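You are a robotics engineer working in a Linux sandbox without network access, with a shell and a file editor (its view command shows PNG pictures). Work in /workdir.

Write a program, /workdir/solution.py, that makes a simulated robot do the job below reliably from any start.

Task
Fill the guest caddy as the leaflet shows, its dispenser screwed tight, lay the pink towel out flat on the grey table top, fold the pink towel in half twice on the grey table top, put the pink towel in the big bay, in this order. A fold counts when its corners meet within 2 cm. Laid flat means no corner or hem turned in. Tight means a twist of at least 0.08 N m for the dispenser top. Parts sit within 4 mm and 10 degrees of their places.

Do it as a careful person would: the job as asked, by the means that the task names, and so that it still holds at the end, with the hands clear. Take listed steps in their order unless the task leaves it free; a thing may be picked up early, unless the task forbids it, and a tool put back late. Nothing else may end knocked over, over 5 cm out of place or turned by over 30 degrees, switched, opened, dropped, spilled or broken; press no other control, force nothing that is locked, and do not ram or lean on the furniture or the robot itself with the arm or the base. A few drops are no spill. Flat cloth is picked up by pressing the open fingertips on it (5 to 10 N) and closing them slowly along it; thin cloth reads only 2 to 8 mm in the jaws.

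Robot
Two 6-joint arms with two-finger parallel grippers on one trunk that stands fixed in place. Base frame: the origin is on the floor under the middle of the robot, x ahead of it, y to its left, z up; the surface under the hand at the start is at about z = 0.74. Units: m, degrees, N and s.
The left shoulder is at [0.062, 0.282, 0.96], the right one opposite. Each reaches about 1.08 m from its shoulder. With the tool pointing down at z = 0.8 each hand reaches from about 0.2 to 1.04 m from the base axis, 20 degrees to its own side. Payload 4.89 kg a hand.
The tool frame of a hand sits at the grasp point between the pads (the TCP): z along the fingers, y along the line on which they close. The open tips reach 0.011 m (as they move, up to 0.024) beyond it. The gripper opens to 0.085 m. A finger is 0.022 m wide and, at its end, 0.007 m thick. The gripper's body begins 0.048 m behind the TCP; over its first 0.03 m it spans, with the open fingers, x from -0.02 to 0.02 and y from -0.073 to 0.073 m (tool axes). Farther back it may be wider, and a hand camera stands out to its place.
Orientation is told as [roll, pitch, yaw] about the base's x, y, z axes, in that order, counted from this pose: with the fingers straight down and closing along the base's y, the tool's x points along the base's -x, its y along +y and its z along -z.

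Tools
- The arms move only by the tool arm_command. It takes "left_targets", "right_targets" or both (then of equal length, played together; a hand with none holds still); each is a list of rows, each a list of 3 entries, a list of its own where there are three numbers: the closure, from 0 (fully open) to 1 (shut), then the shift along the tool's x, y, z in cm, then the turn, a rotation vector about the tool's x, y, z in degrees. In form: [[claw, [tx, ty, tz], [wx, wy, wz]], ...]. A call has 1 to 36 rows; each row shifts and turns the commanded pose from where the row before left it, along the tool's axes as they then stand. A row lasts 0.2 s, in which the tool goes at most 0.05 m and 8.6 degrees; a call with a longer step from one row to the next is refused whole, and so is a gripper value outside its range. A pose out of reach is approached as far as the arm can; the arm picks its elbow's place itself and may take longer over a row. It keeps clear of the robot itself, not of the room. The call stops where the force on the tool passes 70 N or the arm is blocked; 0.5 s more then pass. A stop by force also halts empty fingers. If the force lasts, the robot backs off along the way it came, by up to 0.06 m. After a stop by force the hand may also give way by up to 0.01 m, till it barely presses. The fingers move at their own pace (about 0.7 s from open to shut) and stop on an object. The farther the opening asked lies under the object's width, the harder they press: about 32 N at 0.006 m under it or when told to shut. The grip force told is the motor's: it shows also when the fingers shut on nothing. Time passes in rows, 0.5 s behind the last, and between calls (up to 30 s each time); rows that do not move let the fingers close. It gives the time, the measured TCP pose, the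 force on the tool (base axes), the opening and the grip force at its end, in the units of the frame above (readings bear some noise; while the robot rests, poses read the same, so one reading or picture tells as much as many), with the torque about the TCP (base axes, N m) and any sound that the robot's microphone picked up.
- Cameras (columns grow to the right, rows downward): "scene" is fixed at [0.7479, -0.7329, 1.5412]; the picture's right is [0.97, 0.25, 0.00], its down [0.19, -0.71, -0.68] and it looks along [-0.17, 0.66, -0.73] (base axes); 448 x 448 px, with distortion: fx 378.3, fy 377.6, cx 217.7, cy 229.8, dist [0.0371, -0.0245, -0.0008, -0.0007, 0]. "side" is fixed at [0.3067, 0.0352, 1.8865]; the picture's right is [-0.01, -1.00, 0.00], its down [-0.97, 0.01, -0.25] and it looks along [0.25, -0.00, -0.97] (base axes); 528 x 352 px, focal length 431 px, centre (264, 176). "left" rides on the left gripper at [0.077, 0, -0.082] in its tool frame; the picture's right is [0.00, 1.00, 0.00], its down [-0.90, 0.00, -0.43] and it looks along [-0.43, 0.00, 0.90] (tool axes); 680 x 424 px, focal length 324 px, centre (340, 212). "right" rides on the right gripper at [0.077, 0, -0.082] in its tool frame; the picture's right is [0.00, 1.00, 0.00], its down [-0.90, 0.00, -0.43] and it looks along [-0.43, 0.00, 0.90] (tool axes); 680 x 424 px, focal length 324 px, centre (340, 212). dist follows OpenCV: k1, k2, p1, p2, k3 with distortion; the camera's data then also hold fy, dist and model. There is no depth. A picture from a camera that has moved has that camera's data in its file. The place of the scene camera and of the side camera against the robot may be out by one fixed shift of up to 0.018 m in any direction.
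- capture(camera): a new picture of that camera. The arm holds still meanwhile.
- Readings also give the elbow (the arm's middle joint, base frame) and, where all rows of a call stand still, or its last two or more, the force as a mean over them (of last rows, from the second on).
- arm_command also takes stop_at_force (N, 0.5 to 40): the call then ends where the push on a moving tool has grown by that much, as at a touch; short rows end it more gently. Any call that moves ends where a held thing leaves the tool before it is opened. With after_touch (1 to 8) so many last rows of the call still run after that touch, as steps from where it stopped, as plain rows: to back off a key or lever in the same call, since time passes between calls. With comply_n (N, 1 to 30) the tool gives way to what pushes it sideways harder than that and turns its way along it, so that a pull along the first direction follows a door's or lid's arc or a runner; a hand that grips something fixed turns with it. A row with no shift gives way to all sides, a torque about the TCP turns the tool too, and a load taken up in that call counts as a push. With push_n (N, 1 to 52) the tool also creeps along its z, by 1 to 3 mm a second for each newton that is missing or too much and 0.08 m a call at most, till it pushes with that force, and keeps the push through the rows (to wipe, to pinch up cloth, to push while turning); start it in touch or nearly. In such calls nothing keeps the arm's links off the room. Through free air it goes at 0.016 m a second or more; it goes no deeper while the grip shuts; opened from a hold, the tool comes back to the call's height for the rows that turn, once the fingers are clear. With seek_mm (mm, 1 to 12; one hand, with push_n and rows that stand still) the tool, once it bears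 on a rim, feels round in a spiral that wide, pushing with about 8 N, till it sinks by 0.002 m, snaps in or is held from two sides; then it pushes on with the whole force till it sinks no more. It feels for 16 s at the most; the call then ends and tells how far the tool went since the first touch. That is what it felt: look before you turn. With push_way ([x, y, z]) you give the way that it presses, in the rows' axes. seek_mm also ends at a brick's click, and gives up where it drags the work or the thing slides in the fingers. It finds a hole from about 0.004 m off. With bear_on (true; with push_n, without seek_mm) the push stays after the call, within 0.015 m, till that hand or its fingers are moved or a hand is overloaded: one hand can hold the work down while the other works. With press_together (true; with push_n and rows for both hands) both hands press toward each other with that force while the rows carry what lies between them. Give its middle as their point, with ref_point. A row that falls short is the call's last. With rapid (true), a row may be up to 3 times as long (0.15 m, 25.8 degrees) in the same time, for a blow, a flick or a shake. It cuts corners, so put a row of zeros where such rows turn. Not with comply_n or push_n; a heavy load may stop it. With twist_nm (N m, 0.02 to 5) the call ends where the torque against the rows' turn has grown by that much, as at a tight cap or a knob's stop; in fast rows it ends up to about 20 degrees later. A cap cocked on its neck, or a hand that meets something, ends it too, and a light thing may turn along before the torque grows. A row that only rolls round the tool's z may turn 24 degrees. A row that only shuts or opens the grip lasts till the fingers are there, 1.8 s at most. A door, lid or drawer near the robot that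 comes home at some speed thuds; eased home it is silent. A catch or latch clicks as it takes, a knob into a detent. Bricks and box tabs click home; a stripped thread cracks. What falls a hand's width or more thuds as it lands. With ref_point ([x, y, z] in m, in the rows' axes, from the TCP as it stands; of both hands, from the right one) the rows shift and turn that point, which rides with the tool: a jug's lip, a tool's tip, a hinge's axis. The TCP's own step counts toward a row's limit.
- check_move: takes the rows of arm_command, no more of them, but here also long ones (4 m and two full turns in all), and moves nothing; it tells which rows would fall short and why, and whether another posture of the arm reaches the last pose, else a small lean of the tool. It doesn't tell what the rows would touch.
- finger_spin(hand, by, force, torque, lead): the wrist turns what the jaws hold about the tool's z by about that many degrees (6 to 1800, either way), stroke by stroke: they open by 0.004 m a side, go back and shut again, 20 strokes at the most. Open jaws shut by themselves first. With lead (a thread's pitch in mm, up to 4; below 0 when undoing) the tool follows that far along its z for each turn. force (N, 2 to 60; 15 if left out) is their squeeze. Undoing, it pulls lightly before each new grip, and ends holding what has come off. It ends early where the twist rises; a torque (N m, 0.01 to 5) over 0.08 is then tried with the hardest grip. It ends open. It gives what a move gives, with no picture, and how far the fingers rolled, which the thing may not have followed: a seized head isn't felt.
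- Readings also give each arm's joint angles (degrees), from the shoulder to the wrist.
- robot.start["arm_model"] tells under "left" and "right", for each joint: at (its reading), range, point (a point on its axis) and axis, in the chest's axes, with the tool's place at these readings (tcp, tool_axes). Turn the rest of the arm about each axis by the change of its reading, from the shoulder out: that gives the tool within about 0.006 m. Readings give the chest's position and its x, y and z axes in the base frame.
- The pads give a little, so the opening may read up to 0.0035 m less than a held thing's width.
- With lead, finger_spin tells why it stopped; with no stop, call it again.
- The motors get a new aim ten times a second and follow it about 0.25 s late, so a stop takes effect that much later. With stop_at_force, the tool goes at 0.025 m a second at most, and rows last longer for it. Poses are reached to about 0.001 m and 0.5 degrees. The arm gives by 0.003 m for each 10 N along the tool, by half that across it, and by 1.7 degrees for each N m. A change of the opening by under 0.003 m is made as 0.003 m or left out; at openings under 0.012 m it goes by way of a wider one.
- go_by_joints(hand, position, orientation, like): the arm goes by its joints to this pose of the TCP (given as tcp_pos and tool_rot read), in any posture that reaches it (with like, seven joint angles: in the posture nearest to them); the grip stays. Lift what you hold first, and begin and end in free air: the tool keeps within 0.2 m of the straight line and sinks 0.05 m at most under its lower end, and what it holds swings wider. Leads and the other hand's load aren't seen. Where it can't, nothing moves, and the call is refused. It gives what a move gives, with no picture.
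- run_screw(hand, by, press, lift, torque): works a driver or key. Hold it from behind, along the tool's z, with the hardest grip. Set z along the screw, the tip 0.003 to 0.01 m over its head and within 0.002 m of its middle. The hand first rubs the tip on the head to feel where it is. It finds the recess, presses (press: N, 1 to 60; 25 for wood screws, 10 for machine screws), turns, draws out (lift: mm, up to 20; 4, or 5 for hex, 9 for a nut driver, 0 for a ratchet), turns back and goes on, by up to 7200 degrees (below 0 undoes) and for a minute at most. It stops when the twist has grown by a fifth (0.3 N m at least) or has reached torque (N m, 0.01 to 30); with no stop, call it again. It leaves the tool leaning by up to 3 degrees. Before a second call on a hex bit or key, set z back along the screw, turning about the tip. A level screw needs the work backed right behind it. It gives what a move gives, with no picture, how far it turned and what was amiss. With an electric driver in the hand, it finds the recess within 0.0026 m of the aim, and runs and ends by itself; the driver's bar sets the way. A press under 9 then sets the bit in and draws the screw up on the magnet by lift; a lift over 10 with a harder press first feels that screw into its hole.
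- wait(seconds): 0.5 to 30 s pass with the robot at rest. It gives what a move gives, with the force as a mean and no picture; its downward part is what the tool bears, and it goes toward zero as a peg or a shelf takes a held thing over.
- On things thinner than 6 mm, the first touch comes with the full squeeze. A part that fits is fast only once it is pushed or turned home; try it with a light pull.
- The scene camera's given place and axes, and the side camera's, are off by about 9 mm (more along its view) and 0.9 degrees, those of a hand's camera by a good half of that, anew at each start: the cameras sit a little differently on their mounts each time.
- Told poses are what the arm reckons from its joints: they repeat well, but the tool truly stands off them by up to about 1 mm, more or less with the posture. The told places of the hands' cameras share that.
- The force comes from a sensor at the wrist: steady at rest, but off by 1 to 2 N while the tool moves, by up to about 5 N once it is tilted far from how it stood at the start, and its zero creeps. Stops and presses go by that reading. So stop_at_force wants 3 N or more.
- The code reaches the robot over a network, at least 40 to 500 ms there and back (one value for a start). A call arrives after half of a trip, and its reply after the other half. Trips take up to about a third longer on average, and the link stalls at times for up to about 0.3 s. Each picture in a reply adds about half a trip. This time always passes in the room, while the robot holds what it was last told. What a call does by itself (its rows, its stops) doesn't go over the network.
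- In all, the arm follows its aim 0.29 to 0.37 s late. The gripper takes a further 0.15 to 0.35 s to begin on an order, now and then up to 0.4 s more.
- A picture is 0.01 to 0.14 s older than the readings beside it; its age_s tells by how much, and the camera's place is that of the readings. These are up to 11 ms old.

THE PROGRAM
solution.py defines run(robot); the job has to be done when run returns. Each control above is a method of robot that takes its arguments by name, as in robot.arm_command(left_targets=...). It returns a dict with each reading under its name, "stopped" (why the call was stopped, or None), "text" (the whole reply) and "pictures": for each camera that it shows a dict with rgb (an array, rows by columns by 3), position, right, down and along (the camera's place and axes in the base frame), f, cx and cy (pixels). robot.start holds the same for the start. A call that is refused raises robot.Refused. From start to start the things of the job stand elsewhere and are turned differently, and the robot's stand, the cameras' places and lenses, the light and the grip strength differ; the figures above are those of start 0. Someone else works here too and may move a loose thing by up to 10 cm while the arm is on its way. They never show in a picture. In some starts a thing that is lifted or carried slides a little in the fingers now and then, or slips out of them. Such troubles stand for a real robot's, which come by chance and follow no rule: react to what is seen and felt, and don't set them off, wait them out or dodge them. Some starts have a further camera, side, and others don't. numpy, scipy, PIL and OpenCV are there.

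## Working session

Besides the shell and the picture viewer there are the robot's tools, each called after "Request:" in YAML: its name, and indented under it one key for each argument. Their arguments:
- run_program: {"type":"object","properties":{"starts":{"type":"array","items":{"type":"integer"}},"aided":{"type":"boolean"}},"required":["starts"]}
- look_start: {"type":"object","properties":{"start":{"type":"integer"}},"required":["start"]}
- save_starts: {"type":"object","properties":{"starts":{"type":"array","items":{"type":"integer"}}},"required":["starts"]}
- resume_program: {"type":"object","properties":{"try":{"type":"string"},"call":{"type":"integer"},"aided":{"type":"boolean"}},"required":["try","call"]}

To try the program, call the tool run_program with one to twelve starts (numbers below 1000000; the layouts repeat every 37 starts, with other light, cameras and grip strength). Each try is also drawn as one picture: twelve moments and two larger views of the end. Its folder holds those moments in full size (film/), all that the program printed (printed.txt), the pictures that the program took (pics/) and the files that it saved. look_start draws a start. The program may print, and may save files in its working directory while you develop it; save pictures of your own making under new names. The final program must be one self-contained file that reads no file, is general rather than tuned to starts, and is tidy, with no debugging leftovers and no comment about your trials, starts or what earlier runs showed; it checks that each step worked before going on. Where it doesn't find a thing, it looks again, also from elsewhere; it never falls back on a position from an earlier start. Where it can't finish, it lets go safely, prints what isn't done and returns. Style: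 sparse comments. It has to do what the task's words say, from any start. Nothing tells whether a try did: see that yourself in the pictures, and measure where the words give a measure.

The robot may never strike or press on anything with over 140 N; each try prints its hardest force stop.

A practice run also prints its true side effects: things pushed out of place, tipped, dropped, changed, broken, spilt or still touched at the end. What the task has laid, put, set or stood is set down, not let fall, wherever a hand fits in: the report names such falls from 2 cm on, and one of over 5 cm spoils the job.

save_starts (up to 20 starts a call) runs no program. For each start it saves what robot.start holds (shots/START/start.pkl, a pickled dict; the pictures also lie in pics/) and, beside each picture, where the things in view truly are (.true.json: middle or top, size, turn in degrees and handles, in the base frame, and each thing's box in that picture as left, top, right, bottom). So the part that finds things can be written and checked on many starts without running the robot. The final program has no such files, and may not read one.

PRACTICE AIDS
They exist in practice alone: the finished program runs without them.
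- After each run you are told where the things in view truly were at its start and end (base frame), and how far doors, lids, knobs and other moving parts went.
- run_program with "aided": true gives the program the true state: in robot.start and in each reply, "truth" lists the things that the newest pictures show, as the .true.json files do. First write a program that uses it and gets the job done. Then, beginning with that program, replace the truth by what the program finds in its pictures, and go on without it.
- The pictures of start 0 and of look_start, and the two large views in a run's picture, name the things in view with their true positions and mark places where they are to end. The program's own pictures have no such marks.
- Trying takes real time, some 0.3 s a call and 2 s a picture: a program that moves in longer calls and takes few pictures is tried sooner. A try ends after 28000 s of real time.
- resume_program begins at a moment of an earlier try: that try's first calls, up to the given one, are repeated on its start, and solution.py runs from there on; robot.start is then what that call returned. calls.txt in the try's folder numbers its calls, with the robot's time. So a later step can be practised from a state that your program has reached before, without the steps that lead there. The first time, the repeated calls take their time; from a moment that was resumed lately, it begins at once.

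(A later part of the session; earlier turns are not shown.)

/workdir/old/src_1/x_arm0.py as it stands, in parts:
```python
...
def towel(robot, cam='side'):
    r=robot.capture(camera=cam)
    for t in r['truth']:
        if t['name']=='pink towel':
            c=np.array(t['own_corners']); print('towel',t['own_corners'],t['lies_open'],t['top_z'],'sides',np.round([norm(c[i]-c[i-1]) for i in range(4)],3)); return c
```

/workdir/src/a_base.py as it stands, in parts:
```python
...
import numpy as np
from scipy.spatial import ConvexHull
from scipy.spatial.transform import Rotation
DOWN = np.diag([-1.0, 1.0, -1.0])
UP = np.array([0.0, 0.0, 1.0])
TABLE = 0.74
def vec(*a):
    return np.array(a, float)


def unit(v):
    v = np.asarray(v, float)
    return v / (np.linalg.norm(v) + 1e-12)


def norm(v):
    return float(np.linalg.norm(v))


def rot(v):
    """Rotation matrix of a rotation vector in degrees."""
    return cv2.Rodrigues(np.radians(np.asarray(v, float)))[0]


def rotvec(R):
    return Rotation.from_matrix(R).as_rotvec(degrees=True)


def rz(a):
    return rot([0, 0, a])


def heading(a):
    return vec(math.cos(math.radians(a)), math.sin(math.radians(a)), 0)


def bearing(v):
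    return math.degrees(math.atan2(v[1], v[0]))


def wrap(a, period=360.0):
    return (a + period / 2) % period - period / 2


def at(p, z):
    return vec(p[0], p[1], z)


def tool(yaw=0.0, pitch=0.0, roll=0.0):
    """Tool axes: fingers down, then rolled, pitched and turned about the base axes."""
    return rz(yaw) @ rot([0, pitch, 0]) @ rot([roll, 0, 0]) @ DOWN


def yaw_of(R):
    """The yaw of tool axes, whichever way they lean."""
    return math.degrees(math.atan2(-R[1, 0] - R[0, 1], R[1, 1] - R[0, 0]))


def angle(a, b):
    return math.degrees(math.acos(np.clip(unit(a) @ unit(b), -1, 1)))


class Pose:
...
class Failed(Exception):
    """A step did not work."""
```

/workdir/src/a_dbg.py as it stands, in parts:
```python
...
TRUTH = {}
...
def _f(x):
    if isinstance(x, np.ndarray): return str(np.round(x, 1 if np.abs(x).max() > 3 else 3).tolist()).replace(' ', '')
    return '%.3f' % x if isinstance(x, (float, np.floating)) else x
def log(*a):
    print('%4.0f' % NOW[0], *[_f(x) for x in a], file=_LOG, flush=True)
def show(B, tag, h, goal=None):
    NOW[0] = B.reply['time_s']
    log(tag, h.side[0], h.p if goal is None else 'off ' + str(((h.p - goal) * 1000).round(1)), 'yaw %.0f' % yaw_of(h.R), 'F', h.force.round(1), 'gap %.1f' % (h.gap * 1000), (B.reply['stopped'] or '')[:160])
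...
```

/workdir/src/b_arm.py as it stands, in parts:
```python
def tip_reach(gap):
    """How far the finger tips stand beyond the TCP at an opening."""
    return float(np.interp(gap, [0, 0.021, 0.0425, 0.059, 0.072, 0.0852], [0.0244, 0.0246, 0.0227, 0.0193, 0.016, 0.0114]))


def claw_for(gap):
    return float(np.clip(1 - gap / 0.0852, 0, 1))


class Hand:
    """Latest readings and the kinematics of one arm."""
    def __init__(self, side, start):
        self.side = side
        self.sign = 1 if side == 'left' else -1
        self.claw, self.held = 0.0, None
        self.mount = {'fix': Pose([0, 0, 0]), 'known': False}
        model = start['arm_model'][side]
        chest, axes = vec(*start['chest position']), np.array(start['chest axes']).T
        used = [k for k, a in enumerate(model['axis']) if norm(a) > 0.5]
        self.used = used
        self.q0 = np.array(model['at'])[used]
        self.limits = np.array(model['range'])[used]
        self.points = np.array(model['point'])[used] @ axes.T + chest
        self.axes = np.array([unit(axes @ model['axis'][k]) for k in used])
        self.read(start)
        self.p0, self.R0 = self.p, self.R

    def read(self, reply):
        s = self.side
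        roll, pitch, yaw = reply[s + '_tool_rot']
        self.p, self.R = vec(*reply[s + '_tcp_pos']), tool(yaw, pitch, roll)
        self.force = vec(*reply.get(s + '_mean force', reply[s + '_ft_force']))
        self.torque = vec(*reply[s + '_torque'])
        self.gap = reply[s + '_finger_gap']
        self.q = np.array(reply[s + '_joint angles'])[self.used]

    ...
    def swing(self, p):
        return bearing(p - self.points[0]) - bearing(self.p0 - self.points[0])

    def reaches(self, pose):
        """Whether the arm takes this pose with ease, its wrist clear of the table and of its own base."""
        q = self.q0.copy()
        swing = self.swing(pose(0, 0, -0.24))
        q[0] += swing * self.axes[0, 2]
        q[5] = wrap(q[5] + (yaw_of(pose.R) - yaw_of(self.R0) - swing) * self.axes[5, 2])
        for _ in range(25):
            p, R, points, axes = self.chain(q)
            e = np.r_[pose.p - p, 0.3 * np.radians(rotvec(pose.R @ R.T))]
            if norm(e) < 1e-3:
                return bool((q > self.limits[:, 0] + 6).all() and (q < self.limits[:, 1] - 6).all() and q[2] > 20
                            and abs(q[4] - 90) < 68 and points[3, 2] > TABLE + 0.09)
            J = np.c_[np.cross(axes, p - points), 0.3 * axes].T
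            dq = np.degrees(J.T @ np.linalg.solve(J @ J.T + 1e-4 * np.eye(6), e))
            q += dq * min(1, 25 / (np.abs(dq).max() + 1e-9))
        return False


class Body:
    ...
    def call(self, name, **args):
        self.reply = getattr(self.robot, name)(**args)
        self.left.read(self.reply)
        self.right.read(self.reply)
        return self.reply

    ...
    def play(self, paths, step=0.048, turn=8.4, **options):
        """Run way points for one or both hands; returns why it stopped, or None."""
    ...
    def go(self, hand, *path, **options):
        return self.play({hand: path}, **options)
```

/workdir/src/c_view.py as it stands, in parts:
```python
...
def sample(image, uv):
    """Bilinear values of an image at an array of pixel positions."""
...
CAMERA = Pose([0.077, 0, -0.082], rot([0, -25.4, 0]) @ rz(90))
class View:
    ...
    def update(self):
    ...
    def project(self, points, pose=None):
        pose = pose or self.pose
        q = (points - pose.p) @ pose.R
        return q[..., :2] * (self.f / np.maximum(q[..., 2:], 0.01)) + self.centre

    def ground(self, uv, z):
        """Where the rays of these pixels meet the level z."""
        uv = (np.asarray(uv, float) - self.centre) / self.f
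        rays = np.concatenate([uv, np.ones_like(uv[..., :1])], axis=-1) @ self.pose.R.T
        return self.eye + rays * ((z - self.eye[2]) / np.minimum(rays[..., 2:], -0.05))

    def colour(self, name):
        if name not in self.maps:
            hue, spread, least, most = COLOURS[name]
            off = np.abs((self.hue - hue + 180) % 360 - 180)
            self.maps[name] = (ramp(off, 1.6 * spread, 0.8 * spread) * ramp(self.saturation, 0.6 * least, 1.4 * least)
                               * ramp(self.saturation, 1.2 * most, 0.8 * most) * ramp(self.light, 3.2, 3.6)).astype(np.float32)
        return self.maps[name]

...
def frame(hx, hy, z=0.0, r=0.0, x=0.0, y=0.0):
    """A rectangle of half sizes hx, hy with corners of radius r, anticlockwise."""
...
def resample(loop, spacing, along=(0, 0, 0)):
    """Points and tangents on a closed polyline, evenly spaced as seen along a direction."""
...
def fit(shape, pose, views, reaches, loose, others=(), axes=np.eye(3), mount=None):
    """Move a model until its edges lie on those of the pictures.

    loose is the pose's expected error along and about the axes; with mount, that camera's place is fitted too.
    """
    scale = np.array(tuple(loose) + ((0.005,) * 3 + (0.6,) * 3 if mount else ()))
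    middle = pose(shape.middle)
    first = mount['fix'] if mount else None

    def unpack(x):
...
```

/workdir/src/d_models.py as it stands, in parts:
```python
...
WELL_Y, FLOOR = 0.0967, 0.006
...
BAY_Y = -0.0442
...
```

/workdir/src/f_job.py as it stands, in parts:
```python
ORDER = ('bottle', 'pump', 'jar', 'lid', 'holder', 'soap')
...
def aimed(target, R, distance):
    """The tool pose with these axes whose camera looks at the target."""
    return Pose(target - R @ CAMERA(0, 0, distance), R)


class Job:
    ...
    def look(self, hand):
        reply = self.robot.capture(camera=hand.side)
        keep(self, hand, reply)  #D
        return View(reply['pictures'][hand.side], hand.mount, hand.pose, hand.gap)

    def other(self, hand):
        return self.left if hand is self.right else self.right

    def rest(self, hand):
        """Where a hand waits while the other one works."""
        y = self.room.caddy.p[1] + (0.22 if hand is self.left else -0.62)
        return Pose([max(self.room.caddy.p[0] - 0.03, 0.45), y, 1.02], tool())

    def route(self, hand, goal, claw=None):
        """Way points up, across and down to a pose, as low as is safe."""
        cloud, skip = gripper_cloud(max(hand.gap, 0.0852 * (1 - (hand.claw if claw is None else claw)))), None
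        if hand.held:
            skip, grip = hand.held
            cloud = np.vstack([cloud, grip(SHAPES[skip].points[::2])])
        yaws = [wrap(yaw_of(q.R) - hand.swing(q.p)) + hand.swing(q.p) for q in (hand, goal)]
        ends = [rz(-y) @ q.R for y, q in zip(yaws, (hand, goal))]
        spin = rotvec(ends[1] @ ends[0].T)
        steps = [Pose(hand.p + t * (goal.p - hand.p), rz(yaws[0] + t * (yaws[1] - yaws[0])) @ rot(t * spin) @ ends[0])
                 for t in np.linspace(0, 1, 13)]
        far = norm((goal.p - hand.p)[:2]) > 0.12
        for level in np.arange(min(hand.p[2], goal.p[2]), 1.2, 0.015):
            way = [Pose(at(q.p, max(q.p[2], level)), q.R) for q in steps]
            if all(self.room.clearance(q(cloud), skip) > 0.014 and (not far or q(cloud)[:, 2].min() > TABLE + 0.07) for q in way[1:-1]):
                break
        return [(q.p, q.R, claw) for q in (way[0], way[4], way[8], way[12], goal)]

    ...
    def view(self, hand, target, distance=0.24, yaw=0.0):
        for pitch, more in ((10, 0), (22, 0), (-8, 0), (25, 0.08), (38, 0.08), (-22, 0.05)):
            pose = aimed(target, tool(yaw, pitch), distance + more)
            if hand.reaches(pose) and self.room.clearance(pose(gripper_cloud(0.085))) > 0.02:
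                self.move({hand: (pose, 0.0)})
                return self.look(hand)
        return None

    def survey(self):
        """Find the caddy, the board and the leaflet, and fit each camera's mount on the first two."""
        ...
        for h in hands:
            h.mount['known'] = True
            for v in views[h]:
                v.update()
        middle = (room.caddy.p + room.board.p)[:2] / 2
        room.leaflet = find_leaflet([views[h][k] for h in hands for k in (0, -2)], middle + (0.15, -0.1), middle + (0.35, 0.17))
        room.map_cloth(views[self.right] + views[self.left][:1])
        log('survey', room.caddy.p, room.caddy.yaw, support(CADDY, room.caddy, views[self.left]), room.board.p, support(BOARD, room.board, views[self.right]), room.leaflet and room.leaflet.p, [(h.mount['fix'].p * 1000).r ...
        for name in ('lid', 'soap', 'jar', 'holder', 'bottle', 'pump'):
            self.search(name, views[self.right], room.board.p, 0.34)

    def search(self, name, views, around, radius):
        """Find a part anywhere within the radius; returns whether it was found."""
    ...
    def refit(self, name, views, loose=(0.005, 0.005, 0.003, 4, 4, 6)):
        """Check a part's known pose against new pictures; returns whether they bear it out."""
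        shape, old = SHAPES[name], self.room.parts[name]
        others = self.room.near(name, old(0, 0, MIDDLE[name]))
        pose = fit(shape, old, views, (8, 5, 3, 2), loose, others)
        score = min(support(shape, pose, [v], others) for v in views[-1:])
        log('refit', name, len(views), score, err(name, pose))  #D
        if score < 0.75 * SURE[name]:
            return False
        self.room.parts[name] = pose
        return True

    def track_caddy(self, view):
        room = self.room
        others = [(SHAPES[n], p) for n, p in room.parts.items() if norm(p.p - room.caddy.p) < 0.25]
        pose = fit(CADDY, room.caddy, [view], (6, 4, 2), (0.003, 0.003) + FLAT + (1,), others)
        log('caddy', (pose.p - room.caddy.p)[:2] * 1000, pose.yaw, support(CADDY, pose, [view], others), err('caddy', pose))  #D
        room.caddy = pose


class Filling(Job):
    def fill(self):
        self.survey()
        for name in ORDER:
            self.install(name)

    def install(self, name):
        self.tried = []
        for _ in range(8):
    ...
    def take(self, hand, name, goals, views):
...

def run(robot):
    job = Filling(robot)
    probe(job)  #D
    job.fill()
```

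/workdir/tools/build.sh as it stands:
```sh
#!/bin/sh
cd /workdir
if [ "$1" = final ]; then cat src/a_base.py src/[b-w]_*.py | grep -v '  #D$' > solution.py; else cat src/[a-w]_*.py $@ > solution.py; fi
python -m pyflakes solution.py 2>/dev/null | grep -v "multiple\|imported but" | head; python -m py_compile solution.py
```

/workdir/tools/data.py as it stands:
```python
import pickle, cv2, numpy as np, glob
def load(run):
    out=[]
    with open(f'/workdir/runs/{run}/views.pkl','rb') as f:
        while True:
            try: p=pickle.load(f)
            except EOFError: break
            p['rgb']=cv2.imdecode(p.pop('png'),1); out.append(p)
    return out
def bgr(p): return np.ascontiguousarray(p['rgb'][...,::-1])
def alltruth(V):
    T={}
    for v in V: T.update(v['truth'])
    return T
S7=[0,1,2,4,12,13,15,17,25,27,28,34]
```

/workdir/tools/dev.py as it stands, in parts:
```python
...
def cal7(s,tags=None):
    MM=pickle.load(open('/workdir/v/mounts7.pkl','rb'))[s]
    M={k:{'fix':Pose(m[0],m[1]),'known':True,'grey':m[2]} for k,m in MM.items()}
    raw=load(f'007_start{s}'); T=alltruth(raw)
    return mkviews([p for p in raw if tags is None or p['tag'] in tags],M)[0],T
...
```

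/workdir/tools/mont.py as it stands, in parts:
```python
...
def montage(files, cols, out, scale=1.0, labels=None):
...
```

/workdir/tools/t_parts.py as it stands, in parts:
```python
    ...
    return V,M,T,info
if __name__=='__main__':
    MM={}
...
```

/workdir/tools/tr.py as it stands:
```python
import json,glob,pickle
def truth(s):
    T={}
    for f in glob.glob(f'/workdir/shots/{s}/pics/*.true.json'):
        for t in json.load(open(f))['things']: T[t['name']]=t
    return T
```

```bash
cd /workdir; cp -r src old/src_2
python - <<'E'
import re
p='src/b_arm.py'; s=open(p).read()
s=s.replace("""and abs(q[4] - 90) < 68 and points[3, 2] > TABLE + 0.09)""","""and abs(q[4] - 90) < 68 and points[3, 2] > TABLE + 0.09
                            and norm((points[5] - points[0])[:2]) > 0.225)""")
s=s.replace("""        return False


class Body:""","""        return False

    def eased(self, p, R, axis=None):
        \"\"\"These tool axes, leaned as little as the arm needs to reach p.\"\"\"
        if axis is None:
            axis = unit(np.cross(UP, p - self.points[0]))
        for lean in (0, 12, -12, 24, -24, 36, -36, 48, -48):
            if self.reaches(Pose(p, rot(axis * lean) @ R)):
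                return rot(axis * lean) @ R
        raise Failed('a pose is out of reach')

    def sweep(self, start, goal, shares):
        \"\"\"Poses between two others, turning the way round that the wrist allows.\"\"\"
        yaws = [wrap(yaw_of(q.R) - self.swing(q.p)) + self.swing(q.p) for q in (start, goal)]
        ends = [rz(-y) @ q.R for y, q in zip(yaws, (start, goal))]
        spin = rotvec(ends[1] @ ends[0].T)
        return [Pose(start.p + t * (goal.p - start.p), rz(yaws[0] + t * (yaws[1] - yaws[0])) @ rot(t * spin) @ ends[0]) for t in shares]


class Body:""")
open(p,'w').write(s)
p='src/f_job.py'; s=open(p).read()
a=s.index("        yaws = [wrap(yaw_of(q.R) - hand.swing(q.p))"); b=s.index("        far = norm((goal.p - hand.p)[:2]) > 0.12")
s=s[:a]+"        steps = hand.sweep(hand.pose, goal, np.linspace(0, 1, 13))\n"+s[b:]
s=s.replace("""        for name in ('lid', 'soap', 'jar', 'holder', 'bottle', 'pump'):
            self.search(name, views[self.right], room.board.p, 0.34)
""","""        return views[self.right]
""")
s=s.replace("""        self.survey()
        for name in ORDER:""","""        views = self.survey()
        for name in ('lid', 'soap', 'jar', 'holder', 'bottle', 'pump'):
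            self.search(name, views, self.room.board.p, 0.34)
        for name in ORDER:""")
s=s[:s.index("\n\ndef run(robot):")]
open(p,'w').write(s)
E
cat > src/g_outline.py <<'E'


LONG, SHORT = 0.4, 0.27
CLOTH = TABLE + 0.003


class Corner:
    def __init__(self, tip, inward, fault):
        self.tip, self.inward, self.fault = tip, inward, fault


class Outline:
    """The towel's border in one picture, taken to lie on the level z."""

    def __init__(self, view, z=CLOTH):
        mask = np.uint8(view.colour('pink') * view.clear > 0.5)
        mask = cv2.medianBlur(cv2.morphologyEx(mask, cv2.MORPH_CLOSE, np.ones((3, 3), np.uint8)), 3)
        blobs = [b for b in cv2.findContours(mask, cv2.RETR_EXTERNAL, cv2.CHAIN_APPROX_NONE)[0] if cv2.contourArea(b) > 1500]
        if not blobs:
            raise Failed('the towel is not to be seen')
        loop = view.ground(gaussian_filter1d(max(blobs, key=cv2.contourArea)[:, 0].astype(float), 1.2, axis=0, mode='wrap'), z)
        self.area = np.cross(loop, np.roll(loop, -1, axis=0))[:, 2].sum() / 2
        self.points = resample(loop if self.area > 0 else loop[::-1], 0.002)[0]
        self.area, self.middle = abs(self.area), self.points.mean(axis=0)
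        self.real = sample(cv2.erode(view.clear, np.ones((7, 7), np.uint8)), view.project(self.points)) > 0.9
        self.whole = self.real.mean() > 0.98
        behind, ahead = (np.roll(self.points, n, axis=0) - self.points for n in (10, -10))
        inner = np.degrees(np.arctan2(np.cross(ahead, behind)[:, 2], (ahead * behind).sum(axis=1))) % 360
        sharpest = (inner < 135) & (inner == minimum_filter1d(inner, 21, mode='wrap'))
        self.corners = [self.corner(k) for k in np.flatnonzero(sharpest & (minimum_filter1d(self.real, 15, mode='wrap') > 0))]

    def corner(self, k):
        """The corner at a border point; its fault tells how unlike a corner of the hem it looks."""
        lines, crooked = [], 0
        for s in (1, -1):
            arm = self.points.take(k + s * np.arange(3, 20), axis=0, mode='wrap')
            middle = arm.mean(axis=0)
            _, sizes, axes = np.linalg.svd(arm - middle)
            lines.append((middle, axes[0] * np.sign(axes[0] @ (arm[-1] - arm[0]))))
            crooked += sizes[1] / 4
        (p, a), (q, b) = lines
        meet = p + a * np.linalg.lstsq(np.c_[a, -b], q - p, rcond=None)[0][0]
        blunt = norm(meet - self.points[k])
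        inward = unit(np.cross(UP, a - b) + a + b)
        return Corner(meet if blunt < 0.005 else self.points[k], inward, abs(angle(a, b) - 90) / 20 + blunt / 0.006 + crooked / 0.002)

    def tip(self, way):
        """The corner that stands out farthest this way."""
        k = np.where(self.real, self.points @ way, -9).argmax()
        near = [c for c in self.corners if norm(c.tip - self.points[k]) < 0.02]
        return min(near, key=lambda c: c.fault) if near else self.corner(k)

    def box(self):
        """The enclosing rectangle: its pose, with x away from the robot, and its half sizes."""
        centre, size, turn = cv2.minAreaRect(np.float32(self.points[:, :2]))
        yaw = wrap(turn, 90)
        return Pose(at(centre, self.middle[2]), rz(yaw)), vec(*size[::1 if round((turn - yaw) / 90) % 2 == 0 else -1]) / 2

    def missing(self):
        """How far the border stays from each corner of the enclosing rectangle."""
        pose, half = self.box()
        return np.array([np.linalg.norm(self.points - p, axis=1).min() for p in pose(frame(*half))])

    def is_flat(self):
        half = np.sort(self.box()[1])
        return (self.whole and (np.abs(2 * half / (SHORT, LONG) - 1) < 0.04).all()
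                and self.area > 0.965 * LONG * SHORT and self.missing().max() < 0.012)
E
cat > src/h_towel.py <<'E'


AWAY, LEFT = vec(1, 0, 0), vec(0, 1, 0)


class Towel(Job):
    """Spreading, folding and stowing the towel."""

    def carry(self, *stations, step=0.04, **options):
        """Take hands through stations, each {hand: (finger tips, way that the cloth leaves the jaws)}."""
        paths, last = {h: [] for h in stations[0]}, {h: h.pose for h in stations[0]}
        for station in stations:
            goals = {}
            for h, (tips, way) in station.items():
                R = h.eased(tips + 0.024 * UP, tool(bearing(way * h.cloth) - 90))
                goals[h] = Pose(tips - R[:, 2] * tip_reach(0), R)
            shares = (0.5, 1) if max(norm(rotvec(last[h].R.T @ q.R)) for h, q in goals.items()) > 40 else (1,)
            for h, q in goals.items():
                paths[h] += [(s.p, s.R) for s in h.sweep(last[h], q, shares)]
            last = goals
        stop = self.body.play(paths, step=step, **options)
        for h in paths: show(self.body, 'carry', h, last[h].p)  #D
        if stop or min(h.gap for h in paths) < 0.001:
            raise Failed(f'the towel was lost or caught ({stop})')

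    def tips(self, hand):
        return hand.pose(0, 0, tip_reach(hand.gap))

    def hover(self, goals):
        """Take hands to poses through the free air over the table."""
        paths = {}
        for h, (goal, claw) in goals.items():
            level = max(min(h.p[2], goal.p[2]), TABLE + (0.14 if norm((goal.p - h.p)[:2]) > 0.06 else 0))
            way = h.sweep(h.pose, goal, (0, 0.5, 1))
            paths[h] = [(at(q.p, max(q.p[2], level)), q.R, claw) for q in way] + [(goal.p, goal.R)]
        stop = self.body.play(paths)
        if stop:
            raise Failed(f'the arm stopped on its way ({stop})')

    def outline(self, hand, target, distance, z=CLOTH, alone=True):
        """Look down on the towel; the target appears just above the fingers."""
        pose = aimed(at(target, TABLE) + 0.17 * distance * AWAY, tool(0, 16), distance)
        goals = {hand: (Pose(pose.p, hand.eased(pose.p, pose.R)), 0.0)}
        if alone:
            goals[self.other(hand)] = (self.rest(self.other(hand)), 0.0)
        self.hover(goals)
        self.seen = self.look(hand)
        outline = Outline(self.seen, z)
        towel_log(outline)  #D
        return outline

    def pinch(self, grips, opening=0.036, thick=0.003, press=7, anchor=1.0):
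        """Pinch up the cloth; grips are {hand: (place of the outer finger, inward, later inward)}."""
        starts = {}
        for h, (outer, inward, later) in grips.items():
            h.cloth = 1 if abs(wrap(bearing(later) - 90 + 5 * h.sign)) < 90 else -1
            tips = at(outer + inward * opening / 2, TABLE + thick + 0.005)
            R = h.eased(tips + 0.02 * UP, tool(bearing(inward * h.cloth) - 90), inward)
            starts[h] = Pose(tips - R[:, 2] * tip_reach(opening), R)
        claw = claw_for(opening)
        self.hover({h: (q + 0.04 * UP, claw) for h, q in starts.items()})
        self.body.play({h: [(q.p,)] for h, q in starts.items()}, step=0.014)
        gaps = np.r_[[opening] * 3, np.linspace(opening, 0, round(opening / 0.0055) + 1)[1:], 0, 0]
        self.body.play({h: [(q(0, 0, tip_reach(opening) - tip_reach(g)) + grips[h][1] * anchor * (opening - max(g, thick)) / 2, None, claw_for(g))
                            for g in gaps] for h, q in starts.items()}, push_n=press)
        for h in grips: show(self.body, 'pinch', h, starts[h].p)  #D
        if min(h.gap for h in grips) < 0.001:
            raise Failed('a pinch missed the towel')

    def release(self, ways, opening=0.03):
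        """Open low over the table and brush off along these ways."""
        claw = claw_for(opening)
        self.body.play({h: [(None, None, claw)] * 5 + [(h.p + 0.006 * UP + 0.01 * way,), (h.p + 0.025 * UP + 0.025 * way,), (h.p + 0.07 * UP + 0.025 * way,)]
                        for h, way in ways.items()}, step=0.025)

    def stretch(self):
        """Draw the hands apart till the cloth between them is taut; returns its length."""
        hands = (self.left, self.right)
        n = min(34, int((0.5 - norm(self.tips(self.left) - self.tips(self.right))) / 0.007))
        rows = {h.side + '_targets': [[1.0, (h.R.T @ LEFT * h.sign * d).tolist(), [0, 0, 0]] for d in [0.35] * n + [-0.6]] for h in hands}
        self.body.call('arm_command', **rows, stop_at_force=4, after_touch=1)
        for h in hands: show(self.body, 'stretch', h)  #D
        if min(h.gap for h in hands) < 0.001:
            raise Failed('the towel slipped')
        return norm(self.tips(self.left) - self.tips(self.right))

    def make_room(self):
        """Slide the board aside a little and mark out where the towel is to lie."""
        room, hand = self.room, self.right
        edge = room.caddy(vec(-1, 1)[:, None] * (0.13, 0, 0) - (0, 0.14, 0))[:, 1].min()
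        side = room.board(0, 0.085, 0)
        shift = min(side[1] - edge + LONG + 0.045, 0.04)
        if shift > 0.008:
            R = tool(90 + room.caddy.yaw)
            p = at(side, TABLE + 0.003 + tip_reach(0.085))
            R = hand.eased(p, R, AWAY)
            self.hover({hand: (Pose(p + (0, 0.019, 0.04), R), 0.0), self.left: (self.rest(self.left), 0.0)})
            self.body.go(hand, (p + (0, 0.019, 0),), step=0.014)
            self.body.go(hand, (p + (0, 0.011 - shift, 0),), step=0.005, stop_at_force=15)
            show(self.body, 'nudge', hand)  #D
            self.body.go(hand, (hand.p + (0, 0.006, 0),), (hand.p + (0, 0.006, 0.06),))
            room.board = Pose(room.board.p - shift * LEFT, room.caddy.R)
        y = edge - LONG / 2 - 0.018
        near = room.caddy.p[0] - 0.18
        far = room.caddy.p[0] + 0.15
        if room.leaflet:
            foot = room.leaflet(np.linspace(-0.21, 0.21, 15)[:, None] * LEFT)
            far = foot[foot[:, 1] < edge + 0.02, 0].min()
        self.near, self.far = near, far
        self.centre = vec(min(far - SHORT / 2 - 0.02, max(0.49, (near + far) / 2)), y, TABLE)
        log('zone', near, far, edge, self.centre, shift)  #D

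    def lift(self, x, z, ways):
        """Raise the two held corners side by side and pull the cloth between them taut."""
        hands = (self.left, self.right)
        apart = np.clip(norm(self.tips(self.left) - self.tips(self.right)), 0.2, 0.4)
        self.carry({h: (self.tips(h) + 0.05 * UP - h.sign * 0.005 * LEFT, h.R[:, 1] * h.cloth) for h in hands},
                   {h: (vec(x, self.centre[1] + h.sign * apart / 2, z), way) for h, way in zip(hands, ways)})
        return self.stretch()

    def drape(self, start, end, hang, ways, low=0.006):
        """Lay the hanging cloth down so that it trails from the level x = start to the hands at x = end."""
        hands, s = (self.left, self.right), np.sign(end - start)
        ys = [self.tips(h)[1] for h in hands]
        knee = end - s * (hang - 0.05)
        path = [(start, hang + 0.015), (knee, hang - 0.03), (end - s * 0.35 * hang, 0.42 * hang + low), (end - s * 0.02, 0.022 + low), (end, low)]
        self.carry(*[{h: (vec(x, y, TABLE + z), way) for h, y, way in zip(hands, ys, ways)} for x, z in path], step=0.025)

    def lay_edge(self, s):
        """With the corners of a long edge in the hands, lay the towel out; s = 1 lays away from the robot."""
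        ways = [unit(vec(-s, -h.sign, 0)) for h in (self.left, self.right)]
        end = self.centre[0] + s * (SHORT / 2 - 0.03)
        start = np.clip(self.centre[0] - s * (SHORT / 2 + 0.05), max(self.near - 0.02, 0.25), self.far + 0.01)
        length = self.lift(start, TABLE + SHORT + 0.03, ways)
        log('edge length', length)  #D
        peek(self)  #D
        self.drape(start, end, SHORT - 0.01, ways)
        self.release({h: -0.5 * way for h, way in zip((self.left, self.right), ways)})

    def open_out(self, corner):
        """From any corner: find the opposite one, then a neighbour along a long edge, and lay that edge out."""
        left, right, c = self.left, self.right, self.centre
        self.pinch({left: (corner.tip + corner.inward * V['edge'], corner.inward, -LEFT)}, V['open'], 0.006)
        self.carry({left: (self.tips(left) + 0.12 * UP, corner.inward)},
                   *[{left: (c + (0, y, z), -LEFT)} for y, z in ((-0.12, 0.49), (0, 0.39), (0.13, 0.28), (0.25, 0.25))])
        corner = self.outline(right, c + (0, -0.06, 0), 0.33, alone=False).tip(-LEFT)
        self.pinch({right: (corner.tip + corner.inward * V['edge'], corner.inward, LEFT)}, V['open'], 0.006)
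        start = min(self.far - 0.01, c[0] + 0.17)
        length = self.lift(start, TABLE + 0.27, (-LEFT, LEFT))
        log('diagonal', length)  #D
        self.drape(start, start - 0.25, 0.22, (-LEFT, LEFT), 0.03)
        self.carry({right: (at(self.tips(right), TABLE + 0.012) + 0.015 * LEFT, LEFT)})
        self.release({right: -0.3 * LEFT})
        corner = self.outline(right, vec(start - 0.11, c[1] - 0.07, 0), 0.33, alone=False).tip(heading(-18))
        self.pinch({right: (corner.tip + corner.inward * V['edge'], corner.inward, unit(vec(-1, 1, 0)))}, V['open'], 0.006)
        self.lay_edge(1)

    def long_edges(self, outline):
        """Pairs of corners (left, right) that bound a long edge, the best first."""
        pairs = []
        for a in outline.corners:
            for b in outline.corners:
                along = a.tip - b.tip
                if along[1] > 0.2 and abs(norm(along) - LONG) < 0.03 and max(a.fault, b.fault) < 2.5:
                    off = abs(angle(a.inward, -along) - 45) + abs(angle(b.inward, along) - 45)
                    if off < 50 and a.inward[0] * b.inward[0] > 0:
                        pairs.append((a.fault + b.fault + off / 20 + abs(norm(along) - LONG) / 0.01 + 0.5 * a.inward[0], a, b))
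        return [p[1:] for p in sorted(pairs, key=lambda p: p[0])]

    def spread(self):
        for _ in range(V['rounds']):
            try:
                outline = self.outline(self.right, self.centre, 0.44)
                if outline.is_flat():
                    return outline
                pairs = self.long_edges(outline)
                if pairs:
                    s = -np.sign(pairs[0][0].inward[0])
                    self.pinch({h: (c.tip + c.inward * V['edge'], c.inward, unit(vec(-s, -h.sign, 0)))
                                for h, c in zip((self.left, self.right), pairs[0])}, V['open'])
                    self.lay_edge(s)
                else:
                    self.open_out(min(outline.corners, key=lambda c: c.fault + 2 * angle(c.inward, outline.middle - c.tip) / 90))
            except Failed as trouble:
                print(f'towel: {trouble}')
                log('FAILED', trouble)  #D
                self.drop()
        raise Failed('the towel could not be laid flat')

    def drop(self):
        """Set down whatever part of the towel is still held."""
        for hand in (self.left, self.right):
            if hand.claw > 0.99 and hand.gap > 0.001:
                p = vec(self.centre[0], self.centre[1] + 0.1 * hand.sign, TABLE + 0.06)
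                self.body.go(hand, (at(p, max(hand.p[2], p[2])), hand.eased(at(p, max(hand.p[2], p[2])), tool())), (p, tool()))
            self.body.go(hand, (None, None, 0.3))
            self.body.go(hand, (at(hand.p, max(hand.p[2], TABLE + 0.16)),))

    def fold_over(self, grips, reach, opening, thick, way):
        """Pinch an edge, and carry it over by reach along the way; grips as for pinch."""
        self.pinch(grips, opening, thick, press=7 if thick < 0.005 else 9)
        starts = {h: self.tips(h) for h in grips}
        arc = [(0.5 - 0.5 * math.cos(a), min(math.sin(a), 0.9) ** 1.3) for a in np.radians((30, 60, 90, 120, 150))]
        stations = [(t * reach, h * reach * V['arch']) for t, h in arc] + [(reach, 2 * thick + 0.003)]
        self.carry(*[{h: (at(p + way * d, TABLE + z), grips[h][1]) for h, p in starts.items()} for d, z in stations], step=0.02)
        peek(self)  #D
        self.release({h: way for h in grips})

    def fold(self, flat):
        pose, half = flat.box()
        x, y = pose.R[:, 0], pose.R[:, 1]
        o, e = V['open'], V['edge']
        if V['f1'] == 'across':
            grips = {h: (pose(e - half[0], h.sign * (half[1] - 0.018), 0), x, x) for h in (self.left, self.right)}
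            self.fold_over(grips, 2 * (half[0] - e - o), o, 0.003, x)
        else:
            grips = {h: (pose(0.013 - half[0], h.sign * (half[1] - e), 0), -h.sign * y, -h.sign * y) for h in (self.left, self.right)}
            self.fold_over(grips, 2 * (half[0] - 0.02), o, 0.003, x)
        pose, half = self.outline(self.right, pose(0.06, 0, 0), 0.36, CLOTH + 0.003).box()
        x, y = pose.R[:, 0], pose.R[:, 1]
        o = V['open2']
        if V['f2'] == 'across':
            self.fold_over({self.right: (pose(0.01, e - half[1], 0), y, y)}, 2 * (half[1] - e - o), o, 0.006, y)
        else:
            self.fold_over({self.right: (pose(0.01 - o / 2, 0.013 - half[1], 0), x, x)}, 2 * (half[1] - 0.02), o, 0.006, y)
        return self.outline(self.left, pose(0, 0.1, 0), 0.3, CLOTH + 0.006)

    def stow(self, packet):
        hand, room, (pose, half) = self.left, self.room, packet.box()
        o = V['open3']
        way = pose.R[:, 1] if V['f3'] == 'long' else pose.R[:, 0]
        self.pinch({hand: (pose.p - way * o / 2, way, way)}, o, 0.016, press=V['press3'], anchor=0)
        way = hand.R[:, 1] * hand.cloth
        turned = rz(room.caddy.yaw - pose.yaw + (90 if V['f3'] == 'long' or yaw_of(hand.R) < 0 else -90)) @ way
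        bay = room.caddy(0, BAY_Y, FLOOR)
        self.carry({hand: (at(pose.p, TABLE + 0.14), way)}, step=0.02)
        peek(self)  #D
        self.carry({hand: (at(bay, TABLE + 0.14), turned)})
        self.carry({hand: (bay + 0.04 * UP, turned)}, {hand: (bay + 0.012 * UP, turned)}, step=0.012)
        self.body.go(hand, *[(hand.p + UP * (tip_reach(g) - tip_reach(0)), None, claw_for(g)) for g in np.linspace(0.015, o, 8)], (None,), (None,), (hand.p + 0.08 * UP,))
        self.outline(hand, bay, 0.3, CLOTH + 0.012)
E
cat > src/i_run.py <<'E'


class Whole(Filling, Towel):
    pass


def run(robot):
    job = Whole(robot)
    job.fill()
E
cat > src/x_towel.py <<'E'

STARTS = {0.6166: 16, 0.6458: 53, 0.4121: 90, 0.4156: 17, 0.6687: 54, 0.6346: 91, 0.5421: 26, 0.5419: 63, 0.602: 100, 0.6664: 27, 0.5865: 64, 0.5243: 101}
def near_probe(job):
    B, L, R = job.body, job.left, job.right
    for h, y in ((R, -0.33), (R, -0.2), (R, -0.05), (L, 0.1), (L, -0.05), (L, 0.25)):
        for z in (0.765, 0.9, 1.05):
            for pitch in (0, 24):
                Q = tool(0, pitch)
                rows = B.rows({h: [(vec(0.40, y, z), Q)]}, 1, 90)[h]
                r = job.robot.check_move(**{h.side + '_targets': rows + [[0, (Q.T @ vec(-1, 0, 0)).tolist(), [0, 0, 0]]] * 25})
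                ok = [x for x in np.arange(0.4, 0.14, -0.01).round(2) if h.reaches(Pose([x, y, z], Q))]
                import re
                m = re.search(r'\(row (\d+): ([^;]*)', r['text'])
                log('near', h.side, y, z, pitch, 'mine', ok[-1:] , 'true', m and (round(0.4 - 0.01 * (int(m.group(1)) - len(rows) - 1), 2), m.group(2)[-25:]))
def run(robot):
    job = Whole(robot)
    s = STARTS.get(round(robot.start['right_tcp_pos'][0], 4), 16); k = list(STARTS.values()).index(s)
    V.update(edge=(0.003, 0.009)[k % 2], open=(0.03, 0.04)[k // 2 % 2], rounds=4, arch=(0.42, 0.5)[k // 6], f1=('across', 'across', 'along')[k % 3],
             f2=('across', 'along')[k // 3 % 2], open2=(0.04, 0.055)[k % 2], f3=('long', 'long', 'short')[(k + 1) % 3], open3=(0.06, 0.083)[k // 2 % 2], press3=(9, 14)[k // 3 % 2])
    log(s, V)
    job.survey()
    if k == 0: near_probe(job)
    job.room.cloth[:] = 0
    try:
        job.make_room()
        job.stow(job.fold(job.spread()))
    except Failed as e:
        log('END', e)
E
cat >> src/a_dbg.py <<'E'
V = {}
def towel_truth(tag=''):
    t = TRUTH.get('pink towel')
    if t:
        c = np.array(t['own_corners'])
        log('  T' + tag, c, t['lies_open'], t['top_z'], 'sides', np.array([norm(c[i] - c[(i + 1) % 4]) for i in range(4)]))
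def towel_log(o):
    towel_truth()
    pose, half = o.box()
    log('  O', pose.p[:2], '%.1f' % pose.yaw, 2 * half, 'area %.3f' % (o.area / 0.108), 'whole' if o.whole else 'cut', o.missing(), ' '.join('%s:%.1f' % (_f(c.tip[:2]), c.fault) for c in o.corners if c.fault < 3))
def peek(job):
    r = job.robot.capture(camera='scene')
    TRUTH.clear(); TRUTH.update({t['name']: t for t in r.get('truth', [])}); towel_truth('p')
E
sed -i 's/^from scipy.spatial import ConvexHull/from scipy.ndimage import gaussian_filter1d, minimum_filter1d\nfrom scipy.spatial import ConvexHull/' src/a_base.py
sed -i 's/self.claw, self.held = 0.0, None/self.claw, self.held, self.cloth = 0.0, None, 1/' src/b_arm.py
tools/build.sh src/x_towel.py; cat tools/t_plan.py | head -12
```

```text
exec(open('/workdir/tools/dev.py').read())
np.set_printoptions(suppress=True,precision=3,linewidth=170)
class Rob: pass
log=lambda *a: None
for s in S7:
    r=Rob(); r.start=pickle.load(open(f'shots/{s}/start.pkl','rb')); J=Filling(r); room=J.room
    V,T=cal7(s,['over','cal','sur']); VR=[v for v in V if v.cam=='right' and v.tag!='cal']
    room.caddy=Pose(at(T['guest caddy']['centre'],.74)); t=T['guest set board']; room.board=Pose(at(t['centre'],.74),rz(wrap(t['yaw']+90,180)))
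    t=T['caddy leaflet']; room.leaflet=Pose(at(t['centre'],.74),rz(t['yaw']+90))@Pose([-.0965,0,0]); room.map_cloth(VR); t0=time.time()
    TRUTH.update(T)
    for n in ('lid', 'soap', 'jar', 'holder', 'bottle', 'pump'): J.search(n,VR,room.board.p,0.34)
    print(s,'search %.1f'%(time.time()-t0),[(n,int(norm(room.parts[n]((SHAPES[n].low+SHAPES[n].high)/2)-T[NAMES[n]]['centre'])*1000)) if n in room.parts else n for n in ORDER])
```

```bash
cd /workdir; cat > tools/t_outline.py <<'E'
exec(open('/workdir/tools/dev.py').read())
def draw_outline(v,o,s=1):
    im=bgr(v.raw).copy()
    for u,r in zip(v.project(o.points),o.real): cv2.circle(im,tuple(u.round().astype(int)),0,(0,255,0) if r else (255,0,0),-1)
    for c in o.corners:
        a,b=v.project(np.array([c.tip,c.tip+0.03*c.inward])).round().astype(int)
        cv2.line(im,tuple(a),tuple(b),(255,0,0),1); cv2.putText(im,'%.1f'%c.fault,tuple(a),0,0.5,(0,0,0),1)
    t=v.raw['truth'].get('pink towel')
    if t:
        for k,u in enumerate(v.project(np.array(t['own_corners']))): cv2.circle(im,tuple(u.round().astype(int)),3,(0,255,255),1)
    return im
if __name__=='__main__':
    ims=[]
    for s in S7:
        V,T=cal7(s,['over','sur','cal'])
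        best=None
        for v in V:
            try: o=Outline(v)
            except Failed: continue
            q=o.real.mean()*unit(v.eye-o.middle)[2]
            if not best or q>best[0]: best=(q,v,o)
        _,v,o=best; im=draw_outline(v,o); u=v.project(o.middle)
        ims.append(cv2.getRectSubPix(im,(300,300),(float(u[0]),float(u[1]))))
        c=min(o.corners, key=lambda c: c.fault + 2 * angle(c.inward, o.middle - c.tip) / 90)
        print(s,'%.2f'%c.fault,np.round(np.linalg.norm((np.array(T['pink towel']['own_corners'])-c.tip)[:,:2],axis=1),3))
    montage(ims,6,'v/m.png')
E
python tools/t_outline.py
cat > tools/mock.py <<'E'
exec(open('/workdir/tools/dev.py').read()); exec(open('/workdir/src/x_towel.py').read())
from tr import truth
class Mock:
    class Refused(Exception): pass
    def __init__(self,s):
        self.start=pickle.load(open(f'shots/{s}/start.pkl','rb')); self.H={k:Hand(k,self.start) for k in('left','right')}; self.t=0; self.polys=[]; self.n=0
    def reply(self):
        r=dict(self.start); r.update(stopped=None,time_s=self.t,text='')
        for k,h in self.H.items():
            e=Rotation.from_matrix(h.R@DOWN).as_euler('xyz',degrees=True)
            r[k+'_tcp_pos']=h.p.tolist(); r[k+'_tool_rot']=e.tolist(); r[k+'_finger_gap']=max(0.003,0.0852*(1-h.claw))
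        return r
    def arm_command(self,left_targets=None,right_targets=None,**o):
        self.n+=1; n=len(left_targets or right_targets); assert 1<=n<=36; self.t+=0.2*n+0.9; bad=set()
        for i in range(n):
            if 'after_touch' in o and i<n-1 and norm(self.H['left'].p-self.H['right'].p)>self.lengths[0]: continue
            for k,rows in(('left',left_targets),('right',right_targets)):
                if not rows: continue
                c,t,w=rows[i]; h=self.H[k]; assert norm(t)<=5 and norm(w)<=8.6 and 0<=c<=1
                h.p=h.p+h.R@vec(*t)/100; h.R=h.R@rot(w); h.claw=c
                if not h.reaches(h.pose): bad.add((k,'reach',tuple(h.p.round(2).tolist()),round(yaw_of(h.R))))
                if h.pose(0,0,tip_reach(0.0852*(1-c)))[2]<TABLE+0.002: bad.add((k,'table'))
            for z in(0,-0.12,-0.24):
                d=norm(self.H['left'].pose(0,0,z)-self.H['right'].pose(0,0,z))
                if d<0.19: bad.add(('close',round(d,2)))
        if 'after_touch' in o: self.lengths.pop(0)
        if bad: print('  call',self.n,sorted(bad,key=str)[:3],len(bad))
        return self.reply()
    def capture(self,camera):
        if camera=='scene': return {}
        h=self.H[camera]; im=np.full((424,680,3),150,np.uint8); cam=h.pose@CAMERA
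        q=(np.array([at(p,CLOTH) for p in self.polys.pop(0)])-cam.p)@cam.R; uv=q[:,:2]/q[:,2:]*323.7+[339.5,211.5]
        cv2.fillPoly(im,[(uv*8).astype(np.int32)],(235,150,130),cv2.LINE_AA,3)
        return {'pictures':{camera:dict(rgb=im,f=323.7,cx=340,cy=212)}}
def keep(*a): pass
import io,contextlib
for s,f in((9,0),(15,1),(3,2),(16,3),(0,4),(34,5)):
    r=Mock(s); J=Whole(r); T=truth(s); room=J.room; k=f
    V.update(edge=(0.003, 0.009)[k % 2], open=(0.03, 0.04)[k // 2 % 2], rounds=4, arch=0.5, f1=('across', 'across', 'along')[k % 3],
             f2=('across', 'along')[k // 3 % 2], open2=(0.04, 0.055)[k % 2], f3=('long', 'long', 'short')[(k + 1) % 3], open3=(0.06, 0.083)[k // 2 % 2], press3=9)
    room.caddy=Pose(at(T['guest caddy']['centre'],.74)); t=T['guest set board']; room.board=Pose(at(t['centre'],.74),rz(wrap(t['yaw']+90,180)))
    t=T['caddy leaflet']; room.leaflet=Pose(at(t['centre'],.74),rz(t['yaw']+90))@Pose([-.0965,0,0])
    for h in(J.left,J.right): h.mount['known']=True
    print('start',s); J.make_room(); c=J.centre; st=min(J.far-0.01,c[0]+0.17); P=lambda *a:[c[:2]+p for p in a]
    r.polys=[P((0.1,0.1),(0.1,-0.02),(-0.05,-0.1),(-0.1,0),(0,0.1)),P((0,-0.06),(0.08,0.02),(0.05,0.4),(-0.05,0.4),(-0.08,0.02)),
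      [(st-0.04,c[1]-0.09),(st-0.25,c[1]+0.22),(st-0.25,c[1]-0.22)],
      P((0.135,0.2),(-0.05,0.2),(-0.135,0.1),(-0.135,-0.2),(0.135,-0.2)) if f%2 else P((-0.135,0.2),(0.05,0.2),(0.135,0.1),(0.135,-0.2),(-0.135,-0.2)),
      P((0.135,0.2),(-0.135,0.2),(-0.135,-0.2),(0.135,-0.2)),P((0.135,0.2),(0,0.2),(0,-0.2),(0.135,-0.2)),P((0.135,0.2),(0,0.2),(0,0),(0.135,0)),P((0.135,0.5),(0,0.5),(0,0.3),(0.135,0.3))]
    r.lengths=[0.43,0.35,0.35]
    J.stow(J.fold(J.spread())); print('  time',r.t,'calls',r.n,len(r.polys))
E
python tools/mock.py
```

```text
0 0.73 [0.25  0.135 0.    0.239]
1 0.70 [0.262 0.129 0.004 0.242]
2 1.06 [0.26  0.145 0.001 0.246]
4 0.64 [0.259 0.149 0.003 0.249]
12 0.96 [0.187 0.21  0.281 0.141]
13 0.71 [0.258 0.153 0.002 0.244]
15 1.01 [0.227 0.171 0.183 0.198]
17 1.15 [0.181 0.208 0.284 0.137]
25 0.99 [0.268 0.148 0.004 0.243]
27 1.02 [0.148 0.004 0.131 0.153]
28 0.88 [0.26  0.141 0.002 0.247]
34 0.89 [0.224 0.17  0.188 0.184]
start 9Traceback (most recent call last):
  File "/workdir/tools/mock.py", line 44, in <module>
    print('start',s); J.make_room(); c=J.centre; st=min(J.far-0.01,c[0]+0.17); P=lambda *a:[c[:2]+p for p in a]
                      ~~~~~~~~~~~^^
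  File "/workdir/src/h_towel.py", line 100, in make_room
    show(self.body, 'nudge', hand)  #D
    ~~~~^^^^^^^^^^^^^^^^^^^^^^^^^^
  File "/workdir/src/a_dbg.py", line 15, in show
    log(tag, h.side[0], h.p if goal is None else 'off ' + str(((h.p - goal) * 1000).round(1)), 'yaw %.0f' % yaw_of(h.R), 'F', h.force.round(1), 'gap %.1f' % (h.gap * 1000), (B.reply['stopped'] or '')[:160])
    ~~~^^^^^^^^^^^^^^^^^^^^^^^^^^^^^^^^^^^^^^^^^^^^^^^^^^^^^^^^^^^^^^^^^^^^^^^^^^^^^^^^^^^^^^^^^^^^^^^^^^^^^^^^^^^^^^^^^^^^^^^^^^^^^^^^^^^^^^^^^^^^^^^^^^^^^^^^^^^^^^^^^^^^^^^^^^^^^^^^^^^^^^^^^^^^^^^^^^^^^^^
  File "/workdir/src/a_dbg.py", line 12, in log
    print('%4.0f' % NOW[0], *[_f(x) for x in a], file=_LOG, flush=True)
                              ~~^^^
TypeError: 'str' object is not callable
```

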